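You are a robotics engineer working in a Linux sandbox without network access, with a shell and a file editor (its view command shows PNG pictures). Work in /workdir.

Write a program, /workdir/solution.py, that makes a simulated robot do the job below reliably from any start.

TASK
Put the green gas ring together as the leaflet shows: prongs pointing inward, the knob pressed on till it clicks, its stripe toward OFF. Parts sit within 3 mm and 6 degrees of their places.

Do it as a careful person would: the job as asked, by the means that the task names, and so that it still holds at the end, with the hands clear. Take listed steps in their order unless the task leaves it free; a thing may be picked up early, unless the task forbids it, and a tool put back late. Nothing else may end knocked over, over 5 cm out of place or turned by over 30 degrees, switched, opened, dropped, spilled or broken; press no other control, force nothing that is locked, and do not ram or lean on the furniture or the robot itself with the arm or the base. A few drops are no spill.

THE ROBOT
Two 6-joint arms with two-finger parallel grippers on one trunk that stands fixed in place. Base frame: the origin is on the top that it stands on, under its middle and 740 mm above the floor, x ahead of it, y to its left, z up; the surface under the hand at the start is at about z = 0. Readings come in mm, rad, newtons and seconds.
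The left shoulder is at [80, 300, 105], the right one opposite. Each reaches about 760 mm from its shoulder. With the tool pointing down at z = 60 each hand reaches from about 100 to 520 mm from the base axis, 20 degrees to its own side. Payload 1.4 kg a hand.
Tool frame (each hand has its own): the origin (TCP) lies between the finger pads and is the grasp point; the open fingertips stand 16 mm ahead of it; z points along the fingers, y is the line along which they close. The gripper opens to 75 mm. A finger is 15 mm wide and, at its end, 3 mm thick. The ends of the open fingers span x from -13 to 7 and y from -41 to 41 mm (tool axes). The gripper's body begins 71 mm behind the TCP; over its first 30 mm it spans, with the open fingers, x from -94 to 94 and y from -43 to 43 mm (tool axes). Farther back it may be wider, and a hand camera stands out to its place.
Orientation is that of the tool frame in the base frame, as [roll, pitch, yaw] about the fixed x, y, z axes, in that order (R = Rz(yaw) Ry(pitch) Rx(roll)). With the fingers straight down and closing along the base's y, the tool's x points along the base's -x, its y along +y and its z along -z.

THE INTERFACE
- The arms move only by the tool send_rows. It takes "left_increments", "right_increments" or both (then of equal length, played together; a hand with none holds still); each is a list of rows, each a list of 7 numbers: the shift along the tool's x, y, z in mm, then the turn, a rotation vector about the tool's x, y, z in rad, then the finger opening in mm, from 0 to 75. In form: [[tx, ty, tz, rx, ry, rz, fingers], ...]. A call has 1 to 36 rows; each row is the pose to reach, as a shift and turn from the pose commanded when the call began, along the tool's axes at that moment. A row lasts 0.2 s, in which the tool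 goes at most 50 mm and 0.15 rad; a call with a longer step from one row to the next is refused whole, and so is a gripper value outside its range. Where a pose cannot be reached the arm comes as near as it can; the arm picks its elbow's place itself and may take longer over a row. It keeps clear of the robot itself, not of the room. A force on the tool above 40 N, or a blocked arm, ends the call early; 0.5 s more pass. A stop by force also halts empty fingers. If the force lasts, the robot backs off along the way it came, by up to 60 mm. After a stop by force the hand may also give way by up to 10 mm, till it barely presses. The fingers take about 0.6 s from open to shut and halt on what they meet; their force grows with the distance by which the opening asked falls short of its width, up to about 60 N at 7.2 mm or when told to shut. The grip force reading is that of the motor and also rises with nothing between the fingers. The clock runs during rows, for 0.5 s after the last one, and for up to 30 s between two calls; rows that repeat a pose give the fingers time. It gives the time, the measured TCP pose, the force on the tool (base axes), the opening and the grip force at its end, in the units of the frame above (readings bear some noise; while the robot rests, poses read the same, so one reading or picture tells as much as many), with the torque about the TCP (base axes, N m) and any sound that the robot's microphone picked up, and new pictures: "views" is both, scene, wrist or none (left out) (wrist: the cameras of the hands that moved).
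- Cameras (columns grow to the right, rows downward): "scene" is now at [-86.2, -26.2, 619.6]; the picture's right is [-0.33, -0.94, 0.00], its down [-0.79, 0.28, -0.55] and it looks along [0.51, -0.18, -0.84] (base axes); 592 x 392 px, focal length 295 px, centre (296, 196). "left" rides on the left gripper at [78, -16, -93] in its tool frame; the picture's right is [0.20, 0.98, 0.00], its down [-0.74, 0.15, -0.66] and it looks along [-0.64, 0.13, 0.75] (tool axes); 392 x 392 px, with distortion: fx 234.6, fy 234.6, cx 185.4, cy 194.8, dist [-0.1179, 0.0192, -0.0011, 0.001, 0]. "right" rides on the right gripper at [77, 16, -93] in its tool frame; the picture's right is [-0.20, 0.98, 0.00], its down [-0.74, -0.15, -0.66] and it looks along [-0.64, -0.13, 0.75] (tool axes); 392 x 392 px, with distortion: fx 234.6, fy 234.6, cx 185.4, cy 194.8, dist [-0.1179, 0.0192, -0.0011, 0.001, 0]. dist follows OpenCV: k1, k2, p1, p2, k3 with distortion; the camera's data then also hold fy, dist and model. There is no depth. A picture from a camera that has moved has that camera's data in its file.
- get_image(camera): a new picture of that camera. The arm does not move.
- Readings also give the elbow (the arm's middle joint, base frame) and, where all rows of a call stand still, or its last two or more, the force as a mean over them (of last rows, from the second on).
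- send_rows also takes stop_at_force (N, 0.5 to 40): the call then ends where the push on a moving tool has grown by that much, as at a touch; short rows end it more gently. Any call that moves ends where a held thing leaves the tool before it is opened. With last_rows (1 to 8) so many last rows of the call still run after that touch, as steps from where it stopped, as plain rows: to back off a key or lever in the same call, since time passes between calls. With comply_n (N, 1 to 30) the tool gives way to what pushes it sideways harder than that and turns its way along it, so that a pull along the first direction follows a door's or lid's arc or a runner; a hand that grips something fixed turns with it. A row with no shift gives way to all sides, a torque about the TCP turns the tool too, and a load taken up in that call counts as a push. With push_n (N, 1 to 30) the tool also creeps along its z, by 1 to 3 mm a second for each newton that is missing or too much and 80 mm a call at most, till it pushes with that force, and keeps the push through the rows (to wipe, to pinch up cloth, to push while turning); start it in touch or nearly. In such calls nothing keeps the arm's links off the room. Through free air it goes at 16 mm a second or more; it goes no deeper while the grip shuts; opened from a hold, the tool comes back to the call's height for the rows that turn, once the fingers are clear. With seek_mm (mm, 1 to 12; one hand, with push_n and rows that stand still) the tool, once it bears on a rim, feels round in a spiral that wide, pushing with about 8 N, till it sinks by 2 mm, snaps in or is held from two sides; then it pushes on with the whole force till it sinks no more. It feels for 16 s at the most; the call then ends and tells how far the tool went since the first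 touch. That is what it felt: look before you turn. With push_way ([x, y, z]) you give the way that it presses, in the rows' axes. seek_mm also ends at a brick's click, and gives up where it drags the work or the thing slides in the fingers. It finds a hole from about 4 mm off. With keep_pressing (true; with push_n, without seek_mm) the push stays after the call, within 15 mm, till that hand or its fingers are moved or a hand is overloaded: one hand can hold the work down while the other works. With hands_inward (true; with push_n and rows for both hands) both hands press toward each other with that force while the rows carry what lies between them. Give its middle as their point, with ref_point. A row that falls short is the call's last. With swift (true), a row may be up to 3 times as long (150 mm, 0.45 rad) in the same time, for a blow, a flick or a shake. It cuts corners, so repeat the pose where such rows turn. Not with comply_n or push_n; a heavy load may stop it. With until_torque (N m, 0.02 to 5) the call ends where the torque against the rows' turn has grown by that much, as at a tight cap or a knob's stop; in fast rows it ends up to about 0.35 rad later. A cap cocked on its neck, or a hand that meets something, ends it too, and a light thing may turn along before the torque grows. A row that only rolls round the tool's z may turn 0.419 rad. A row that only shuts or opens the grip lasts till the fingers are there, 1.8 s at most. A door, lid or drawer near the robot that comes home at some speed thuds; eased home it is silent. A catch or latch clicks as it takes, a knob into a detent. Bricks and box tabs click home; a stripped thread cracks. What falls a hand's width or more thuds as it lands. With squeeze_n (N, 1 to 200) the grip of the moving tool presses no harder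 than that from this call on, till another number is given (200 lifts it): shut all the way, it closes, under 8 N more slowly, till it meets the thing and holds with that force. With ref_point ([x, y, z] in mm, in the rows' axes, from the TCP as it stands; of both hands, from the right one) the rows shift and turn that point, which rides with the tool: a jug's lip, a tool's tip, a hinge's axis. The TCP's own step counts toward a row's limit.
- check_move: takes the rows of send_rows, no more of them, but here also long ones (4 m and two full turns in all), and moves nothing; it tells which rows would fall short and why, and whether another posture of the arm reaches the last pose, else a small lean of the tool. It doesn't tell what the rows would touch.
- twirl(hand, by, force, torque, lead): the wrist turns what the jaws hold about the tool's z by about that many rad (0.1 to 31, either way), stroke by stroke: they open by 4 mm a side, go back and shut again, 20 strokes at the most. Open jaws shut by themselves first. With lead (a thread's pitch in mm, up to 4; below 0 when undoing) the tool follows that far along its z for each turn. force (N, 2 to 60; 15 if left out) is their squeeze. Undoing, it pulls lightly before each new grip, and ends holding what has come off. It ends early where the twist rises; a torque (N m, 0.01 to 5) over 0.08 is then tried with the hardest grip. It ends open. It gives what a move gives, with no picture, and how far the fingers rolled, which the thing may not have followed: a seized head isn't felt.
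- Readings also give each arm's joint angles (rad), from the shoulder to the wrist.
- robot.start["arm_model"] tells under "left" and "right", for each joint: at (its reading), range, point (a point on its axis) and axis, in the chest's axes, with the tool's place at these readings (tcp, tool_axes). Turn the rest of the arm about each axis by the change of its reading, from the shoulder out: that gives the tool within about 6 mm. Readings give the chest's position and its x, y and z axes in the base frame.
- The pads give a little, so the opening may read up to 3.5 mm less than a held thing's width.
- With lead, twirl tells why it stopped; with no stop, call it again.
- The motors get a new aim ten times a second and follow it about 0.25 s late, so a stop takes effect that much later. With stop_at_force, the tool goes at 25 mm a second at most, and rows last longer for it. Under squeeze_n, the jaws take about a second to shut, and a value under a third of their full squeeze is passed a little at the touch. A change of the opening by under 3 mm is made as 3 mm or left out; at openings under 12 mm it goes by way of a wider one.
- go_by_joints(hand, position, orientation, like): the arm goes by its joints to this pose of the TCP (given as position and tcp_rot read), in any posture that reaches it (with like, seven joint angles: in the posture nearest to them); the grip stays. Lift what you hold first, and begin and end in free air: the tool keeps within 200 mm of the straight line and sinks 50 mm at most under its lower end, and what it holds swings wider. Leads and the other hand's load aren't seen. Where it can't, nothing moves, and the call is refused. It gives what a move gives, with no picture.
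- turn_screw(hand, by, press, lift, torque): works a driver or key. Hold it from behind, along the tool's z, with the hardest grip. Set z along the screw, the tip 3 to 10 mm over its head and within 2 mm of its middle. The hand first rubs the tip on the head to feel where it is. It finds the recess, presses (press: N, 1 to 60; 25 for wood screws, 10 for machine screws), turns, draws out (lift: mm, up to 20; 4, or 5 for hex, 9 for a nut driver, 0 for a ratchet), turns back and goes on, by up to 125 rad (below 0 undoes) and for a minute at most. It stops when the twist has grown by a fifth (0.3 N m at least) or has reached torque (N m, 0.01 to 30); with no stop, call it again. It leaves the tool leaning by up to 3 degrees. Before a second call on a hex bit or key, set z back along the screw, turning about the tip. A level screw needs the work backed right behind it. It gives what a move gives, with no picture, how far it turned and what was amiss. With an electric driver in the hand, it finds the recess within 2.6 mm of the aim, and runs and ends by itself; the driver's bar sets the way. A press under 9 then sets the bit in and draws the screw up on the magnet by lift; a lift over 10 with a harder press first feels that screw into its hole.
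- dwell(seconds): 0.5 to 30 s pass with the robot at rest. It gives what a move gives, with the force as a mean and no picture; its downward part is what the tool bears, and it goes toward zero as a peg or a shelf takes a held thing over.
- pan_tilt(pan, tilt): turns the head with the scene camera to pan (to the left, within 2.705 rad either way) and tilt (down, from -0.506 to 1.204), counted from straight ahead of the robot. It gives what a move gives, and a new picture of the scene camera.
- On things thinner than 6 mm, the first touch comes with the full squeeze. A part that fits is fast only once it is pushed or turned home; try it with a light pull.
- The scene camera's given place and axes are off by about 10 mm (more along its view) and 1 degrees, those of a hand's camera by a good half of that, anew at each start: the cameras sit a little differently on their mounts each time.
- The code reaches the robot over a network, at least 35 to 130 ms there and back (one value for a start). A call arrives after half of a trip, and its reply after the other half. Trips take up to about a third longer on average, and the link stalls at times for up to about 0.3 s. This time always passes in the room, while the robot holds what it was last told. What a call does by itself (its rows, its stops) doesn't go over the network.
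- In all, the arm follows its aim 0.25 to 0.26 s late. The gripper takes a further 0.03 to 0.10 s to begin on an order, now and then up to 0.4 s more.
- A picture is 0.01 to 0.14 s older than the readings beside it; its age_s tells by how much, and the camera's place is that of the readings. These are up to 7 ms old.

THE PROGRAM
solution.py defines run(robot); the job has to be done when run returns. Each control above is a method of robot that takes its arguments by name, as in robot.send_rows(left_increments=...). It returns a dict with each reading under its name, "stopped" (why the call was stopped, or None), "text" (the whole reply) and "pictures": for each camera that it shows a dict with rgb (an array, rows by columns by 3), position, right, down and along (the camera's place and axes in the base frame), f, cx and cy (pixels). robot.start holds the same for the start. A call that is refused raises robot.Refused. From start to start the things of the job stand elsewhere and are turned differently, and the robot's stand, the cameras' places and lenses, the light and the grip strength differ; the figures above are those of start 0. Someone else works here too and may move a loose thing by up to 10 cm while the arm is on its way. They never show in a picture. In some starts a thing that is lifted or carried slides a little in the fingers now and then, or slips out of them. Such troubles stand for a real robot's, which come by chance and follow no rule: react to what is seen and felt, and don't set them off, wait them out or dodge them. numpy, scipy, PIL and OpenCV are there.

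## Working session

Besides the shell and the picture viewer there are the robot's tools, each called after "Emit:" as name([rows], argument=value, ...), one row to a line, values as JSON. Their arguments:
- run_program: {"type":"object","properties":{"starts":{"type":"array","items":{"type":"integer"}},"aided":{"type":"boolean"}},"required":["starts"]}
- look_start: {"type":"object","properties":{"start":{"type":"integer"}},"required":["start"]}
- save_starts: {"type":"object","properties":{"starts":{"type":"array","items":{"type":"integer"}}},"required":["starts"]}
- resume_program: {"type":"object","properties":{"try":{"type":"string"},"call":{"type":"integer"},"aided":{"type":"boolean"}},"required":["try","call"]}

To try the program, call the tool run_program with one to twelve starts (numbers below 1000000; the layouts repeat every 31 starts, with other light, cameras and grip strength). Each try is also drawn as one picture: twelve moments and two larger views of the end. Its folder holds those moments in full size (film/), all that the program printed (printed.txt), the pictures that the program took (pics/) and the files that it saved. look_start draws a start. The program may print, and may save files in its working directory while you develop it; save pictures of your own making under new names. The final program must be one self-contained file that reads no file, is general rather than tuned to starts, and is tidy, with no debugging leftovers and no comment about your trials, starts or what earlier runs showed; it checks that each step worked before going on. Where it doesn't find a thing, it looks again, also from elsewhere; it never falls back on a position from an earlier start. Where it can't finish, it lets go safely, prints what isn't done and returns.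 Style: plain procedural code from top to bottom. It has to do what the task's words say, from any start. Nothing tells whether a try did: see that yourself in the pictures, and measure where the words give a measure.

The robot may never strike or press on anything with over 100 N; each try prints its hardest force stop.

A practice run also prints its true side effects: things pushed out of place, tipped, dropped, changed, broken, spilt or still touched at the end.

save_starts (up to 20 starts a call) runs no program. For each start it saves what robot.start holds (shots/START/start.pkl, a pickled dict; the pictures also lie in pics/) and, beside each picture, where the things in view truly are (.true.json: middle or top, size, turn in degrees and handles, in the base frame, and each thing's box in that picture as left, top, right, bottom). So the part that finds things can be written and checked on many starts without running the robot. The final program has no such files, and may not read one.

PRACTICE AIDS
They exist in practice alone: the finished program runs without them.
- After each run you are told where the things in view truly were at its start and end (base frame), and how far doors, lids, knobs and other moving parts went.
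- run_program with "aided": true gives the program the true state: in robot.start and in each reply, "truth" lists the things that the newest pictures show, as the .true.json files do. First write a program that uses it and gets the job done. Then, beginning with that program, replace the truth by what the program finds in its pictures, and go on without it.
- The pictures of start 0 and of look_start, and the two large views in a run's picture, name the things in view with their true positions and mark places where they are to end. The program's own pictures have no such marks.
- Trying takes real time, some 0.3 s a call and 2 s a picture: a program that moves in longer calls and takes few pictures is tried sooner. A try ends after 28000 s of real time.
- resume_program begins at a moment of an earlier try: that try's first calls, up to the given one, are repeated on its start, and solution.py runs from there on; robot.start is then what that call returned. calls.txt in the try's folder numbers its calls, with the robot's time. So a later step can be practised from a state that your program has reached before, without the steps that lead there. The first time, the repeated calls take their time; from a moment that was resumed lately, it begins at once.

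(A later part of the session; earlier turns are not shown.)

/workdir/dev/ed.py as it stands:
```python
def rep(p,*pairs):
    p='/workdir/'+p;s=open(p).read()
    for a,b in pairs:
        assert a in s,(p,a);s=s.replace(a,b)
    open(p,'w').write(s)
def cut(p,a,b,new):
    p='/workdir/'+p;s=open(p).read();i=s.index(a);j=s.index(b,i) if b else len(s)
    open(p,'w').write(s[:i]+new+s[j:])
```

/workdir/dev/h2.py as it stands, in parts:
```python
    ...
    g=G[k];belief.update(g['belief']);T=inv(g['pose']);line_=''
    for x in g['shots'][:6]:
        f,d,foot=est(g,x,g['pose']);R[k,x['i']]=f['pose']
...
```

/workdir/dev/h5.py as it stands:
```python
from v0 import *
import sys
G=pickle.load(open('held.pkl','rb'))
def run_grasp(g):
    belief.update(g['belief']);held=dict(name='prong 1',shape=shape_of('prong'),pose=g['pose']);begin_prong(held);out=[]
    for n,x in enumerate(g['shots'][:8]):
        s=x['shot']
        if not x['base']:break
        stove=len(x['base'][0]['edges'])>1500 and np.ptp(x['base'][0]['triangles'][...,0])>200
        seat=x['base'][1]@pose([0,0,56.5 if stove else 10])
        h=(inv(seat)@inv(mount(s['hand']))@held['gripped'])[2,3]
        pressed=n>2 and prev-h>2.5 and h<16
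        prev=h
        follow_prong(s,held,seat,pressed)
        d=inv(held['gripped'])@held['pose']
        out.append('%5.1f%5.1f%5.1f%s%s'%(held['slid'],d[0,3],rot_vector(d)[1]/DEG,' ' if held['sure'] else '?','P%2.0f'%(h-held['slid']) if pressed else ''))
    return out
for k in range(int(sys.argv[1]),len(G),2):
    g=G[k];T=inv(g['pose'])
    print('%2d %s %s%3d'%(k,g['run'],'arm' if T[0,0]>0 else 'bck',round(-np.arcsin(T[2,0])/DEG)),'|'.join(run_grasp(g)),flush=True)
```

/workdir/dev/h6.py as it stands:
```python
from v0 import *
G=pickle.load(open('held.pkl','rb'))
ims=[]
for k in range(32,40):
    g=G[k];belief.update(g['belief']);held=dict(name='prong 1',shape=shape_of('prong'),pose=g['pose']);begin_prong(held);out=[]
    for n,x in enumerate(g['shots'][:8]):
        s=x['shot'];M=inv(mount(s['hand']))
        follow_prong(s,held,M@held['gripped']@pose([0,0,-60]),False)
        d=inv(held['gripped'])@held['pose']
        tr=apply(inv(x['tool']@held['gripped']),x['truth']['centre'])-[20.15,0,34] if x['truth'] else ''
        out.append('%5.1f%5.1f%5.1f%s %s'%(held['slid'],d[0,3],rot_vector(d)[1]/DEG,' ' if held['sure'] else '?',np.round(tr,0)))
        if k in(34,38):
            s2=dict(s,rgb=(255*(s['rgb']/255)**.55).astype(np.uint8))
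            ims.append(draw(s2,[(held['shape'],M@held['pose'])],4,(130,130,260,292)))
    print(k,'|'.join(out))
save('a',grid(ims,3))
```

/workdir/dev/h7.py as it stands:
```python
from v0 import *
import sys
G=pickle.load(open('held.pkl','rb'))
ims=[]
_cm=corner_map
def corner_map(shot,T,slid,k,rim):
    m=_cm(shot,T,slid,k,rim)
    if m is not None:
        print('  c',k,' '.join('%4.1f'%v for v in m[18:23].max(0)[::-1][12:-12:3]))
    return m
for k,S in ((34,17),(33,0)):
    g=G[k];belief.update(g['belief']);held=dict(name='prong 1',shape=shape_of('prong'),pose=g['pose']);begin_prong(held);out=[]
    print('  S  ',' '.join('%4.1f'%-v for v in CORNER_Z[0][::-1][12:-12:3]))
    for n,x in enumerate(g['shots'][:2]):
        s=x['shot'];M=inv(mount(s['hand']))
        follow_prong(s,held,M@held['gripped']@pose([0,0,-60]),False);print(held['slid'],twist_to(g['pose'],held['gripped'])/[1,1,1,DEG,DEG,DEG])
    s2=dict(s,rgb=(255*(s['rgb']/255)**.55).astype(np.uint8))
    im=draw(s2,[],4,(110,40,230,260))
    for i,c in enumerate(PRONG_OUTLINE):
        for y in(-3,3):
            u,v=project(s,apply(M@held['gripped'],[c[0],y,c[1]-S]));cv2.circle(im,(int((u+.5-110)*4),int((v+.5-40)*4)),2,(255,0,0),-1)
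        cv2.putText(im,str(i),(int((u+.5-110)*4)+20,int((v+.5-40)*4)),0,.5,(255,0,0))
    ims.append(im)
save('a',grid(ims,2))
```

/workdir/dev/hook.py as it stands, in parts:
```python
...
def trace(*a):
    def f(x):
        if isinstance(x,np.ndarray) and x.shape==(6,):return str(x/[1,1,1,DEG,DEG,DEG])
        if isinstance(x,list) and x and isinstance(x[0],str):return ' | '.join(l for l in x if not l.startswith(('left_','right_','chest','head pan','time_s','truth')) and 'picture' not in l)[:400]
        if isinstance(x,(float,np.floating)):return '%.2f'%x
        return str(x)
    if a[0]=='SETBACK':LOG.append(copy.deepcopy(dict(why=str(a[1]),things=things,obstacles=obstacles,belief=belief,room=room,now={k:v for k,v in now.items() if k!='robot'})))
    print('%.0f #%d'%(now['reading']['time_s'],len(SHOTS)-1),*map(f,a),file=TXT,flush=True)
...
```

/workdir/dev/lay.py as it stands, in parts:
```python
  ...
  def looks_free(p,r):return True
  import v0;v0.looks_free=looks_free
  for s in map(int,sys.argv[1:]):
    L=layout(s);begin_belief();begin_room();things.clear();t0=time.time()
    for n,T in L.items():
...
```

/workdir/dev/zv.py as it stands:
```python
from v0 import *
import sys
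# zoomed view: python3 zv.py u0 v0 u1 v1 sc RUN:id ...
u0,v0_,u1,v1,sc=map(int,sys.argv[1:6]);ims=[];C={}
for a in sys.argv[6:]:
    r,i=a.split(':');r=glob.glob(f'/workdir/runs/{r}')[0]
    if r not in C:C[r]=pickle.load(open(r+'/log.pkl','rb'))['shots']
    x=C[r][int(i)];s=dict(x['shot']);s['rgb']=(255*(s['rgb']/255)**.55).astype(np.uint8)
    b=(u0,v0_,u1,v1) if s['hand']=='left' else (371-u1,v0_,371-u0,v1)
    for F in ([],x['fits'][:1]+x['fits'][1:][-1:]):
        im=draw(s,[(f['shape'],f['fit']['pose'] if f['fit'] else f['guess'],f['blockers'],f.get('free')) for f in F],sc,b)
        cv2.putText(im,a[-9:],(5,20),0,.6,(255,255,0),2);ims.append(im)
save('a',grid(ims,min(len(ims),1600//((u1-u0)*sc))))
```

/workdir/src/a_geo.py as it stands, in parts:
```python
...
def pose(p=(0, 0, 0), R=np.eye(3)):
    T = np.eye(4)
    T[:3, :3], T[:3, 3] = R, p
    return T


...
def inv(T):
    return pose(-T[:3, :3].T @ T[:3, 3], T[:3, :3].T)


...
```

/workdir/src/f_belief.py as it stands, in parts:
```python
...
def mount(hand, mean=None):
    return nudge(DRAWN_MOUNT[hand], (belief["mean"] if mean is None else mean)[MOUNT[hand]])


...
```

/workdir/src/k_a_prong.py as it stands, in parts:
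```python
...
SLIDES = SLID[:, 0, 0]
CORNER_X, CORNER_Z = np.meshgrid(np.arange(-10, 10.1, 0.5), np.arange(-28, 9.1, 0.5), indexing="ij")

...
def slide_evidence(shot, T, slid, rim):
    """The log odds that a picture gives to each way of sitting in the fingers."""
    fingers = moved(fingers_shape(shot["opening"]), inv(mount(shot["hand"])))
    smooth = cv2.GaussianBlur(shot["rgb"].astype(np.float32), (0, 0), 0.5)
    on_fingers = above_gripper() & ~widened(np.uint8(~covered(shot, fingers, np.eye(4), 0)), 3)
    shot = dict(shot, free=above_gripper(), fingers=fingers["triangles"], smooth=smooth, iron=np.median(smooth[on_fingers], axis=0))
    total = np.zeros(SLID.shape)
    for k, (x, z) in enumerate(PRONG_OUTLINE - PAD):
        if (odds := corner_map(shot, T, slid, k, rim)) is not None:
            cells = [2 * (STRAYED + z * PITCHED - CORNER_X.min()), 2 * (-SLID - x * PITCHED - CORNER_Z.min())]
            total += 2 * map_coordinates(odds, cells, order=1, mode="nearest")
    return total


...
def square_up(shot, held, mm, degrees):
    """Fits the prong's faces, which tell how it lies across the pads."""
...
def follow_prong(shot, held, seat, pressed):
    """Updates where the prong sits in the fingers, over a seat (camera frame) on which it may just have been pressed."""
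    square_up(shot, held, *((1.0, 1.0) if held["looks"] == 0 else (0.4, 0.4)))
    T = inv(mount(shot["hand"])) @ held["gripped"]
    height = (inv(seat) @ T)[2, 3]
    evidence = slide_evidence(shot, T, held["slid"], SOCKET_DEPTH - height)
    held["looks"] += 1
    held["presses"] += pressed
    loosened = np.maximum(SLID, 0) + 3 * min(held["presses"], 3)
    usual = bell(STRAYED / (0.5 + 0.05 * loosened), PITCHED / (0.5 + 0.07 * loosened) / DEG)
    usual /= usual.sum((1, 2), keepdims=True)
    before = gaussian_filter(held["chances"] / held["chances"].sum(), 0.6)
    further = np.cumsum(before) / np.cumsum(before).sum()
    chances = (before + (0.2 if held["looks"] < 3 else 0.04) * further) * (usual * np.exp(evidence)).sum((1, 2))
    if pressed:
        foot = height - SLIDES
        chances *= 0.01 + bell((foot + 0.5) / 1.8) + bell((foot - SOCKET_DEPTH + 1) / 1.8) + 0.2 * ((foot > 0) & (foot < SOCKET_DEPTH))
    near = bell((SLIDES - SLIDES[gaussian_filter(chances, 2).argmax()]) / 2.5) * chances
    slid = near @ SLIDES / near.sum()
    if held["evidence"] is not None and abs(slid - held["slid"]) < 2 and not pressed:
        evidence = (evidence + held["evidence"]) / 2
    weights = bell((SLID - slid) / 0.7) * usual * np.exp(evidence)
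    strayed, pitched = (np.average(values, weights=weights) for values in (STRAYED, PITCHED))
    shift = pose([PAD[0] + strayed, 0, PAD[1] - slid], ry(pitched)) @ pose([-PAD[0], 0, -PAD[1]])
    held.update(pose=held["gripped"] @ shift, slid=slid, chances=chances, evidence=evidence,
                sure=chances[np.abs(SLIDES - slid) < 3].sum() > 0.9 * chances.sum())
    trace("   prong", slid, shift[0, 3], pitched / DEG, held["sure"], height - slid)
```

View /workdir/v/a.png

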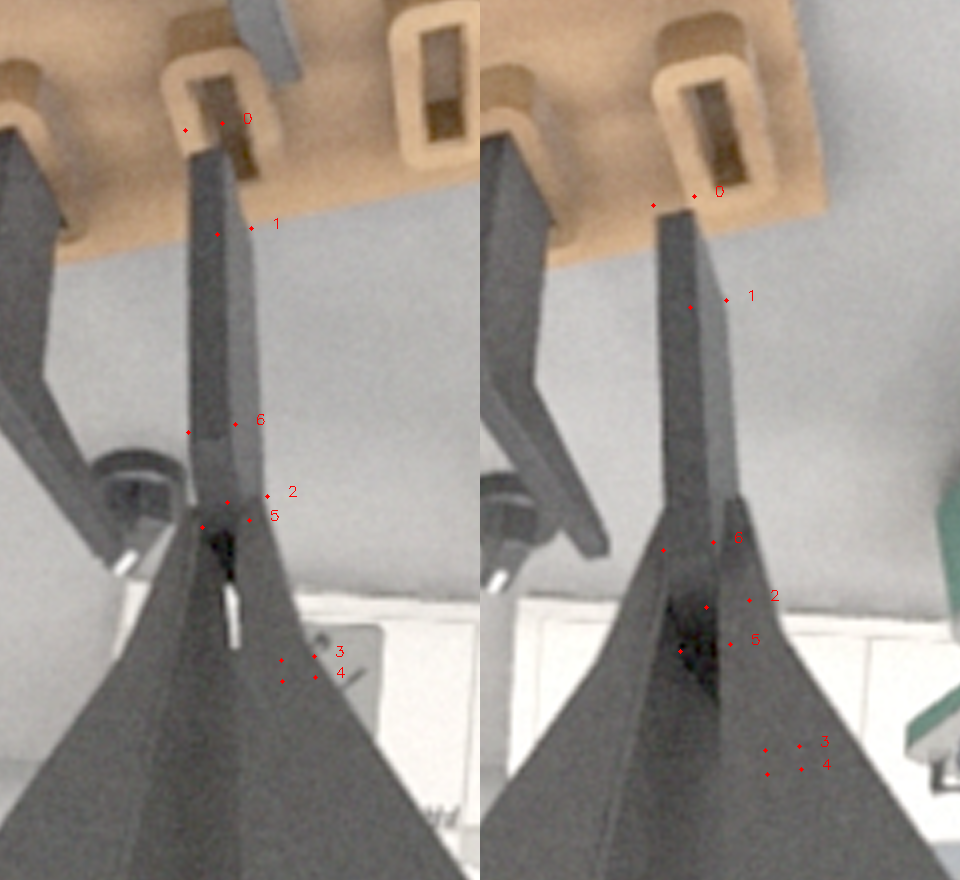

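```bash
cd /workdir/dev; export OMP_NUM_THREADS=1 OPENBLAS_NUM_THREADS=1; python3 - <<'E'
from ed import *
rep('src/k_a_prong.py',('''    square_up(shot, held, *((1.0, 1.0) if held["looks"] == 0 else (0.4, 0.4)))
''',''),('''    trace("   prong", slid''','''    if held["sure"]:
        square_up(shot, held, 0.5, 0.5)
    trace("   prong", slid'''))
rep('dev/h7.py',('_cm=corner_map\ndef corner_map','import v0\n_cm=corner_map\ndef corner_map'),('for k,S in','v0.corner_map=corner_map\nfor k,S in'),('m[18:23]','m[16:25]'))
E
python3 h7.py; python3 h6.py
```

```text
  S   -3.0 -1.5 -0.0  1.5  3.0  4.5  6.0  7.5  9.0 10.5 12.0 13.5 15.0 16.5 18.0 19.5 21.0
  c 0 -0.8 -0.6 -0.6 -0.7 -0.6 -0.9 -0.6 -0.7 -1.1 -1.1 -1.1 -1.1 -1.1 -1.1 -1.1 -1.1 -1.1
  c 4 -0.0 -0.0 -0.0 -0.0 -0.0 -0.0 -0.0 -0.0 -0.0 -0.0 -0.0 -0.0 -0.0 -0.0 -0.0 -0.0 -0.0
  c 5 -0.3 -0.4  0.5  0.6  0.5 -0.2  0.7  0.9  1.0 -0.4 -0.2 -0.3  0.4  0.0 -0.3  0.3  0.2
  c 6 -0.9 -0.8 -0.2  0.4  0.6  1.1  1.1  0.8 -0.7 -0.4 -0.8  0.5  0.6  0.7 -0.7 -0.9 -0.8
0.49061895265872096 [0. 0. 0. 0. 0. 0.]
  c 0 -0.6 -1.0 -1.0 -0.9 -0.9 -0.8 -0.9 -1.0 -0.9 -0.8 -0.5 -0.2 -0.1 -0.9 -1.1 -1.1 -1.1
  c 4 -0.0 -0.0 -0.0 -0.0 -0.0 -0.0 -0.0 -0.0 -0.0 -0.0 -0.0 -0.0 -0.0 -0.0 -0.0 -0.0 -0.0
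  c 5 -0.5 -0.4  0.8  0.6  0.7 -0.3  0.8  1.0  1.0 -0.7 -0.5 -0.3  0.3 -0.2 -0.1  0.3 -0.1
  c 6 -0.8 -0.5 -0.0  0.4  0.5  0.9  0.9  0.6 -0.5  0.3 -0.2 -0.0  0.4  0.7 -0.6 -0.7 -0.7
0.8254602784072307 [0. 0. 0. 0. 0. 0.]
  S   -3.0 -1.5 -0.0  1.5  3.0  4.5  6.0  7.5  9.0 10.5 12.0 13.5 15.0 16.5 18.0 19.5 21.0
  c 0  0.8  0.6  0.6  0.7  0.5 -0.9 -1.1 -1.1 -1.1 -1.1 -1.1 -1.1 -1.1 -1.1 -1.1 -1.1 -1.1
  c 4 -0.0 -0.0 -0.0 -0.0 -0.0 -0.0 -0.0 -0.0 -0.0 -0.0 -0.0 -0.0 -0.0 -0.0 -0.0 -0.0 -0.0
  c 5 -0.2 -0.2 -0.5 -0.4 -0.3 -0.7 -0.7 -0.1 -0.0 -0.0 -0.4 -0.7 -0.6  0.0 -0.2 -0.5 -0.3
  c 6 -0.1  0.1 -0.3 -0.6 -0.4 -0.2 -0.9 -0.7 -0.5 -0.5 -0.6 -0.8 -0.9 -0.7 -0.8 -0.4 -0.6
-0.918519136187292 [-0.   -0.19  0.   -0.09  0.   -0.38]
  c 0  0.9  0.9  1.0  0.3 -1.1 -1.1 -1.1 -1.1 -1.1 -1.1 -1.1 -1.1 -1.1 -1.1 -1.1 -1.1 -1.1
  c 4 -0.0 -0.0 -0.0 -0.0 -0.0 -0.0 -0.0 -0.0 -0.0 -0.0 -0.0 -0.0 -0.0 -0.0 -0.0 -0.0 -0.0
  c 5 -0.0 -0.4 -0.5 -0.6 -0.8 -0.9 -0.1 -0.2  0.0  0.0 -0.0 -0.5 -0.3 -0.5  0.1 -0.0  0.3
  c 6 -0.3 -0.0 -0.3 -0.7 -0.7  0.3 -0.5 -0.6 -0.5 -0.8 -0.7 -0.7 -0.0 -0.2 -0.0 -0.9 -0.8
-1.4031593397481805 [-0.   -0.18  0.   -0.08 -0.   -0.52]
32  -0.9  0.0  0.0  [  6. -12.  -1.]| -1.1 -0.0  0.0  [  6. -11.  -0.]| -1.1 -0.1  0.0  [  6. -12.   0.]
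33  -0.9 -0.0  0.1  [ 7. -1.  2.]| -1.4  0.1  0.0  [ 7. -1.  2.]| -1.6  0.1  0.0  [ 7. -0.  2.]
34   0.5 -0.1 -0.2? [  9.  -0. -16.]|  0.8 -0.1 -0.1? [  9.   0. -16.]|  6.3  0.0 -0.1? [  9.  -1. -16.]
35  -0.9 -0.1 -0.0  [ 6. -0.  1.]| -0.7  0.1 -0.0  [6. 1. 0.]| -0.8  0.0 -0.0  [6. 0. 1.]
36  -0.7  0.0  0.1  [ 6. -0.  1.]| -0.8 -0.0  0.1  [6. 0. 1.]| -0.7  0.0  0.1  [ 6. -0.  1.]
37  -0.6 -0.0  0.0  [ 5.  1. -0.]| -0.5  0.0  0.0  [5. 0. 0.]| -0.4  0.1  0.0  [4. 1. 0.]
38  -0.8 -0.0 -0.0  [ 5.  1. -0.]|  1.8  0.1  0.1  [ 2.  0. -4.]|  2.7  0.1  0.1  [ 2. -0. -4.]
39  -0.2  0.5 -0.4  [ 5.  0. -0.]| -0.2  0.3 -0.3  [ 4. -1. -0.]| -0.1  0.3 -0.3  [ 4. -1. -1.]
```

```bash
cd /workdir/dev; export OMP_NUM_THREADS=1 OPENBLAS_NUM_THREADS=1; python3 - <<'E'
from ed import *
rep('src/k_a_prong.py',('''    if held["sure"]:
        square_up(shot, held, 0.5, 0.5)
''',''),('''    T = inv(mount(shot["hand"])) @ held["gripped"]
''','''    square_up(shot, held, *((1.0, 1.0) if held["looks"] < 2 else (0.4, 0.4)))
    T = inv(mount(shot["hand"])) @ held["gripped"]
'''),('total += 2 * map','total += CORNER_WEIGHTS[k] * map'),('CORNER_X, CORNER_Z =','CORNER_WEIGHTS = (3.5, 3.5, 1.5, 2, 2, 1.5, 1.5)\nCORNER_X, CORNER_Z ='),
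('PITCHED / (0.5 + 0.07 * loosened)','PITCHED / (0.5 + 0.09 * loosened)'))
rep('dev/h5.py',('''        if not x['base']:break
        stove=len(x['base'][0]['edges'])>1500 and np.ptp(x['base'][0]['triangles'][...,0])>200
        seat=x['base'][1]@pose([0,0,56.5 if stove else 10])
''','''        if not x['base']:seat=inv(mount(s['hand']))@held['gripped']@pose([0,0,-60])
        else:
            stove=len(x['base'][0]['edges'])>1500 and np.ptp(x['base'][0]['triangles'][...,0])>200
            seat=x['base'][1]@pose([0,0,56.5 if stove else 10])
'''),("g['shots'][:8]","g['shots'][:6]"))
E
(python3 h5.py 0 > o0.txt & python3 h5.py 1 > o1.txt; wait); sort -n o0.txt o1.txt
```

```text
 0 021_17 bck 23  -0.8  0.0 -0.0 | -0.7 -0.0  0.0 | -0.8 -0.0  0.0 | -0.7 -0.1  0.0 | -0.7 -0.1  0.0 | -0.7 -1.0  0.6 P 0
 1 021_17 bck 34  -0.5  0.1 -0.0 | -0.5 -0.0  0.0 | -0.6 -0.0  0.0 | -0.6 -0.1  0.0 | -0.6 -1.7  1.1 P 1
 2 021_18 bck  9  -1.0  0.0  0.2 | -1.1 -0.1  0.2 | -1.2 -0.1  0.2 | -1.2 -0.2  0.3 | -1.5 -1.4  0.9 P 2
 3 021_18 bck  9  -0.6 -0.0  0.2 | -0.7 -0.1  0.2 | -0.7 -0.1  0.2 | -0.7 -0.1  0.2 | -0.9 -1.1  0.8 P 2
 4 021_26 bck 17  -0.6 -0.3  0.2 | -0.6 -0.3  0.2 | -0.7 -0.3  0.2 | -0.7 -0.3  0.2 | -0.7 -0.9  0.6 P 1
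 5 021_26 bck 16  -0.4 -0.1  0.1 | -0.4 -0.2  0.1 | -0.4 -0.1  0.1 | -0.4 -0.1  0.1 | -0.6 -1.6  1.1 P 1
 6 021_3 bck 24  -0.3  0.1 -0.1 | -0.2 -0.1  0.1 | -0.3  0.1 -0.0 | -0.3  0.1 -0.0 | -0.3  0.1 -0.0 | -0.5 -0.1  0.2 P-0
 7 022_32 bck -9  -1.4  0.0  0.2 | -1.7 -0.0  0.1 | -1.9 -0.1  0.1 | -2.1 -0.1  0.2 | -2.1 -0.8  0.6 P 2
 8 022_32 arm 29  -1.0 -0.9  0.5 | -0.9 -0.8  0.6 | -0.6 -0.6  0.4 | -0.8 -0.7  0.5 | -0.9 -0.8  0.5 | -0.9 -0.7  0.5 
 9 022_32 bck -9  -1.3 -0.1  0.2 | -1.4 -0.1  0.1 | -1.5 -0.1  0.1 | -1.7 -0.1  0.1 | -1.7 -0.1  0.0 | -1.3  0.0 -0.0?
10 022_32 bck -9   0.8 -0.8  0.3?|  6.0  0.6 -0.4 |  5.9  0.5 -0.3 |  5.6 -0.0 -0.1 |  5.6 -0.2  0.1 |  5.5 -0.3  0.1 
11 022_34 bck 17  -1.0 -0.1 -0.0 |  4.1 -0.2  0.2 |  4.2 -0.1  0.1 |  4.2 -0.7  0.5 |  4.1 -1.5  1.2 P 1
12 022_34 arm 16  14.0 -0.5  0.3 | 14.0 -0.4  0.2 | 14.0 -0.2  0.2 | 13.9 -0.2  0.2 | 13.9 -0.2  0.4 | 13.9 -0.4  0.6 
13 022_47 bck  8  -1.7  0.3  0.0 | -2.1  0.3 -0.0 | -2.1  0.2  0.0 | -2.2  0.2  0.0 | -2.3 -0.6  0.5 P 1
14 022_47 arm  8  -0.6 -0.0 -0.1?|  8.5 -0.0  0.7?|  8.6 -0.1  0.7 |  8.7 -0.1  0.7 |  8.9 -0.2  0.6 |  8.9 -0.2  0.6 
15 022_48 bck 23  -1.0 -0.1  0.1 | -0.9 -0.1  0.1 | -1.0 -0.1  0.1 | -0.9 -0.2  0.1 | -0.8 -0.2  0.1 | -0.9 -1.0  0.7 P-0
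16 022_48 arm 16  -0.4  0.5 -0.2 | -0.7  0.4 -0.2 | -0.8  0.4 -0.2 | -0.8  0.3 -0.1 | -0.9  1.3 -0.4 P-0
17 022_48 arm-19  -1.3  0.1 -0.3 | -1.5  0.0 -0.2 | -1.6 -0.2 -0.1 | -1.7 -0.3 -0.1 | -1.7 -0.4 -0.0 | -1.8  0.3 -0.6 P-1
18 022_48 arm  8  -0.8 -0.0  0.1 | -0.9 -0.0  0.1 | -0.9  0.0  0.1 | -1.0  0.1  0.1 | -1.2  1.8 -0.9 P-1
19 022_48 bck 46  18.9 -0.6  0.9?| 20.8 -3.6  2.5 | 21.4 -3.9  3.1 | 21.7 -3.8  3.5 | 21.7 -3.6  3.5 | 21.6 -3.5  3.6?
20 022_49 bck  9  -2.2  0.4 -0.1 | -2.5  0.3 -0.1 | -2.6  0.2 -0.0 | -2.7  0.1  0.0 | -2.7  0.1  0.0 | -2.8 -0.8  0.6 P 1
21 022_49 arm  0  -0.9 -0.2  0.2 | -0.9 -0.2  0.2 | -0.9 -0.2  0.2 | -0.9 -0.2  0.2 | -1.1  1.2 -0.7 P-0
22 022_49 bck  9  -1.5  0.1 -0.0 | -1.8  0.1 -0.0 | -1.9  0.0  0.0 | -1.9 -0.1  0.0 | -2.0 -1.3  0.8 P 1
23 022_49 arm  8  -0.4 -0.3  0.3 | -0.4 -0.3  0.4 | -0.5 -0.3  0.5 | -0.4 -0.3  0.4 | -0.5  0.9 -0.2 P 1
24 022_49 bck  9  -1.4  0.3 -0.1 | -1.6  0.2 -0.1 | -1.7  0.2 -0.1 | -1.7  0.1 -0.1 | -1.8 -1.2  0.8 P 1
25 022_49 bck  8  -1.1  0.1  0.0 | -1.1 -0.3  0.2 | -1.2 -0.1  0.1 | -1.3 -0.1  0.1 | -1.3 -0.9  0.6 P 2
26 022_57 bck 16  -0.7 -0.0  0.0 | -0.7  0.0  0.0 | -0.7 -0.0  0.1 | -0.6 -0.0  0.1 | -0.6 -1.5  1.0 P 1
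27 022_57 arm 16  -0.5  0.1  0.1 | -0.5  0.1  0.1 | -0.4  0.1  0.1 | -0.4  0.1  0.1 | -0.4  0.1  0.0 | -0.4 -0.2  0.3 P-1
28 022_57 bck 16  -0.3 -0.3  0.2 | -0.3 -0.3  0.2 | -0.3 -0.3  0.2 | -0.4 -0.3  0.2 | -0.5 -0.4  0.2 | -0.6 -0.5  0.4 P 0
29 022_57 arm  8  -1.1  0.2 -0.1 | -1.4  0.3 -0.1 | -1.5  0.4 -0.1 | -1.5  0.4 -0.1 | -1.7  0.6 -0.1 P-1
30 022_57 bck 15  -0.0  0.0 -0.0 | -0.1 -0.0  0.0 | -0.1 -0.1  0.1 | -0.1 -0.1  0.1 | -0.1 -1.8  1.1 P 0
31 022_57 bck 23  -1.1  0.1 -0.0 | -1.2  0.0 -0.0 | -1.2  0.0 -0.0 | -1.2 -0.1  0.0 | -1.3 -1.7  1.1 P 1
32 024_32 bck 24  -0.9  0.0 -0.0 | -1.1 -0.1  0.0 | -1.1 -0.1  0.0 
33 024_34 bck 24  -1.0 -0.0  0.1 | -1.5  0.1  0.0 | -1.7  0.1  0.0 
34 024_34 bck 24   0.8  0.1 -0.2?|  1.4  0.2 -0.0?| 14.9  2.5 -2.1 
35 024_34 bck 23  -0.8 -0.0  0.0 | -0.7  0.1 -0.1 | -0.8  0.0 -0.0 
36 024_34 bck 24  -0.6  0.0  0.0 | -0.7 -0.0  0.1 | -0.7  0.0  0.0 
37 024_48 bck 29  -0.6 -0.0  0.0 | -0.5  0.0  0.0 | -0.4  0.1  0.0 
38 024_48 arm-27  -0.8 -0.0 -0.0 |  1.0  0.0  0.0 |  2.5  0.1  0.1 
39 024_48 arm-27  -0.1  0.7 -0.6 | -0.1  0.5 -0.5 |  0.0  0.6 -0.6 
```

```bash
cd /workdir; ls runs/021_start18 | head -20; cat runs/021_start18/printed.txt | tail -5; grep -c SOUND runs/0*/trace.txt | grep -v ":0"; tail -5 runs/021_start18/calls.txt | cut -c1-250; grep -A3 "LEG knob" runs/018_start13/trace.txt | head -3; grep "press" runs/018_start13/trace.txt | tail -2 | cut -c1-400; tail -4 runs/018_start13/trace.txt | cut -c1-300
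```

```text
calls.txt
film
film.png
log.pkl
pics
printed.txt
solution.py
trace.txt
The gas ring is put together.
runs/017_start19/trace.txt:1
runs/018_start0/trace.txt:1
runs/022_start49/trace.txt:1
423 979.6 s get_image
424 981.4 s send_rows
425 983.8 s send_rows
426 983.9 s check_move
427 986.8 s send_rows
878 #100 LEG knob right 6.92 16 10.60 goal
882 #100      settle [-0.83 -1.25 -0.95] [ 0.2  -0.45  0.1  -0.24  0.06  0.05] 0.58
886 #100      settle [-0.47 -0.13  0.25] [ 0.1  -0.29 -0.04 -0.06 -0.08  0.  ] 0.58
865 #98 press right joints allow a turn about the tool's z of: [2.094, -2.094] | the right tool went since the first touch: [-0.1, -0.4, -0.2]
948 #108 press right joints allow a turn about the tool's z of: [1.047, -3.142] | the right tool went since the first touch: [0.1, 0.0, -0.4]
962 #109 END iron pot prong [-48.3  47.5  90. ] -135 0
962 #109 END iron pot prong [-47.2 -48.2  90. ] -45 0
962 #109 END iron pot prong [ 48.3 -48.1  90. ] 46 0
962 #109 END gas ring knob [-111.6   -0.2   74. ] 2 0
```

```bash
cd /workdir; grep "END gas ring knob" runs/0*/trace.txt; grep "press" runs/017_start19/trace.txt | tail -1 | cut -c1-400;  grep "press" runs/018_start0/trace.txt | tail -1 | cut -c1-400; grep -n "SOUND" runs/021_start18/solution.py runs/018_start13/solution.py | cut -c1-220; grep -n "def press" -A9 runs/021_start18/solution.py; grep -n "seek_mm" runs/021_start18/solution.py  runs/018_start13/solution.py; cd dev; export OMP_NUM_THREADS=1; python3 zv.py 120 60 280 230 3 021_start18:116 021_start18:120 022_start49:139 022_start49:181
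```

```text
runs/017_start19/trace.txt:904 #104 END gas ring knob [-112.    0.   73.] -1 0
runs/018_start0/trace.txt:904 #98 END gas ring knob [-111.7    1.2   73. ] 2 0
runs/018_start13/trace.txt:962 #109 END gas ring knob [-111.6   -0.2   74. ] 2 0
896 #103 press left joints allow a turn about the tool's z of: [1.571, -2.793] | the left tool went since the first touch: [0.7, -0.5, -7.8] | heard: snap | stopped in row 3 (left hand): it sank and bears again, or is held from two sides; the commanded pose is now the measured one
893 #97 press right joints allow a turn about the tool's z of: [1.222, -3.142] | the right tool went since the first touch: [-0.3, -0.1, -1.1] | heard: snap | stopped in row 3 (right hand): it sank and bears again, or is held from two sides; the commanded pose is now the measured one
runs/021_start18/solution.py:1728:            if 'reading' in now and any(w in x['text'] for w in ('sound','heard','click','thud')):trace('SOUND',k,x['text'].split('\n'),[q for q in x if not q.startswith(('left','right')
runs/018_start13/solution.py:1245:            if 'reading' in now and any(w in x['text'] for w in ('sound','heard','click','thud')):trace('SOUND',k,x['text'].split('\n'),[q for q in x if not q.startswith(('left','right')
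1303:def press(hand, force, **options):
1304-    """Lowers the tool till it pushes straight down with that force."""
1305-    T = tool(hand)
1306-    way = twist_to(aim_for(hand, T), aim_for(hand, pose(-UP) @ T))[:3]
1307-    now["reading"] = now["robot"].send_rows(**rows_to(hand, [now["aim"][hand]] * (3 if options else 12)), push_n=force,
1308-                                            push_way=list(map(float, way)), **options)
1309-    trace("press", now["reading"]["text"].split("\n"))
1310-    take_aim(hand)
1311-
1312-
runs/021_start18/solution.py:1327:            press(hand, 28 if name == "knob" else 6, seek_mm=3)
runs/018_start13/solution.py:1203:            press(hand, 28 if name == "knob" else 6, seek_mm=3)
```

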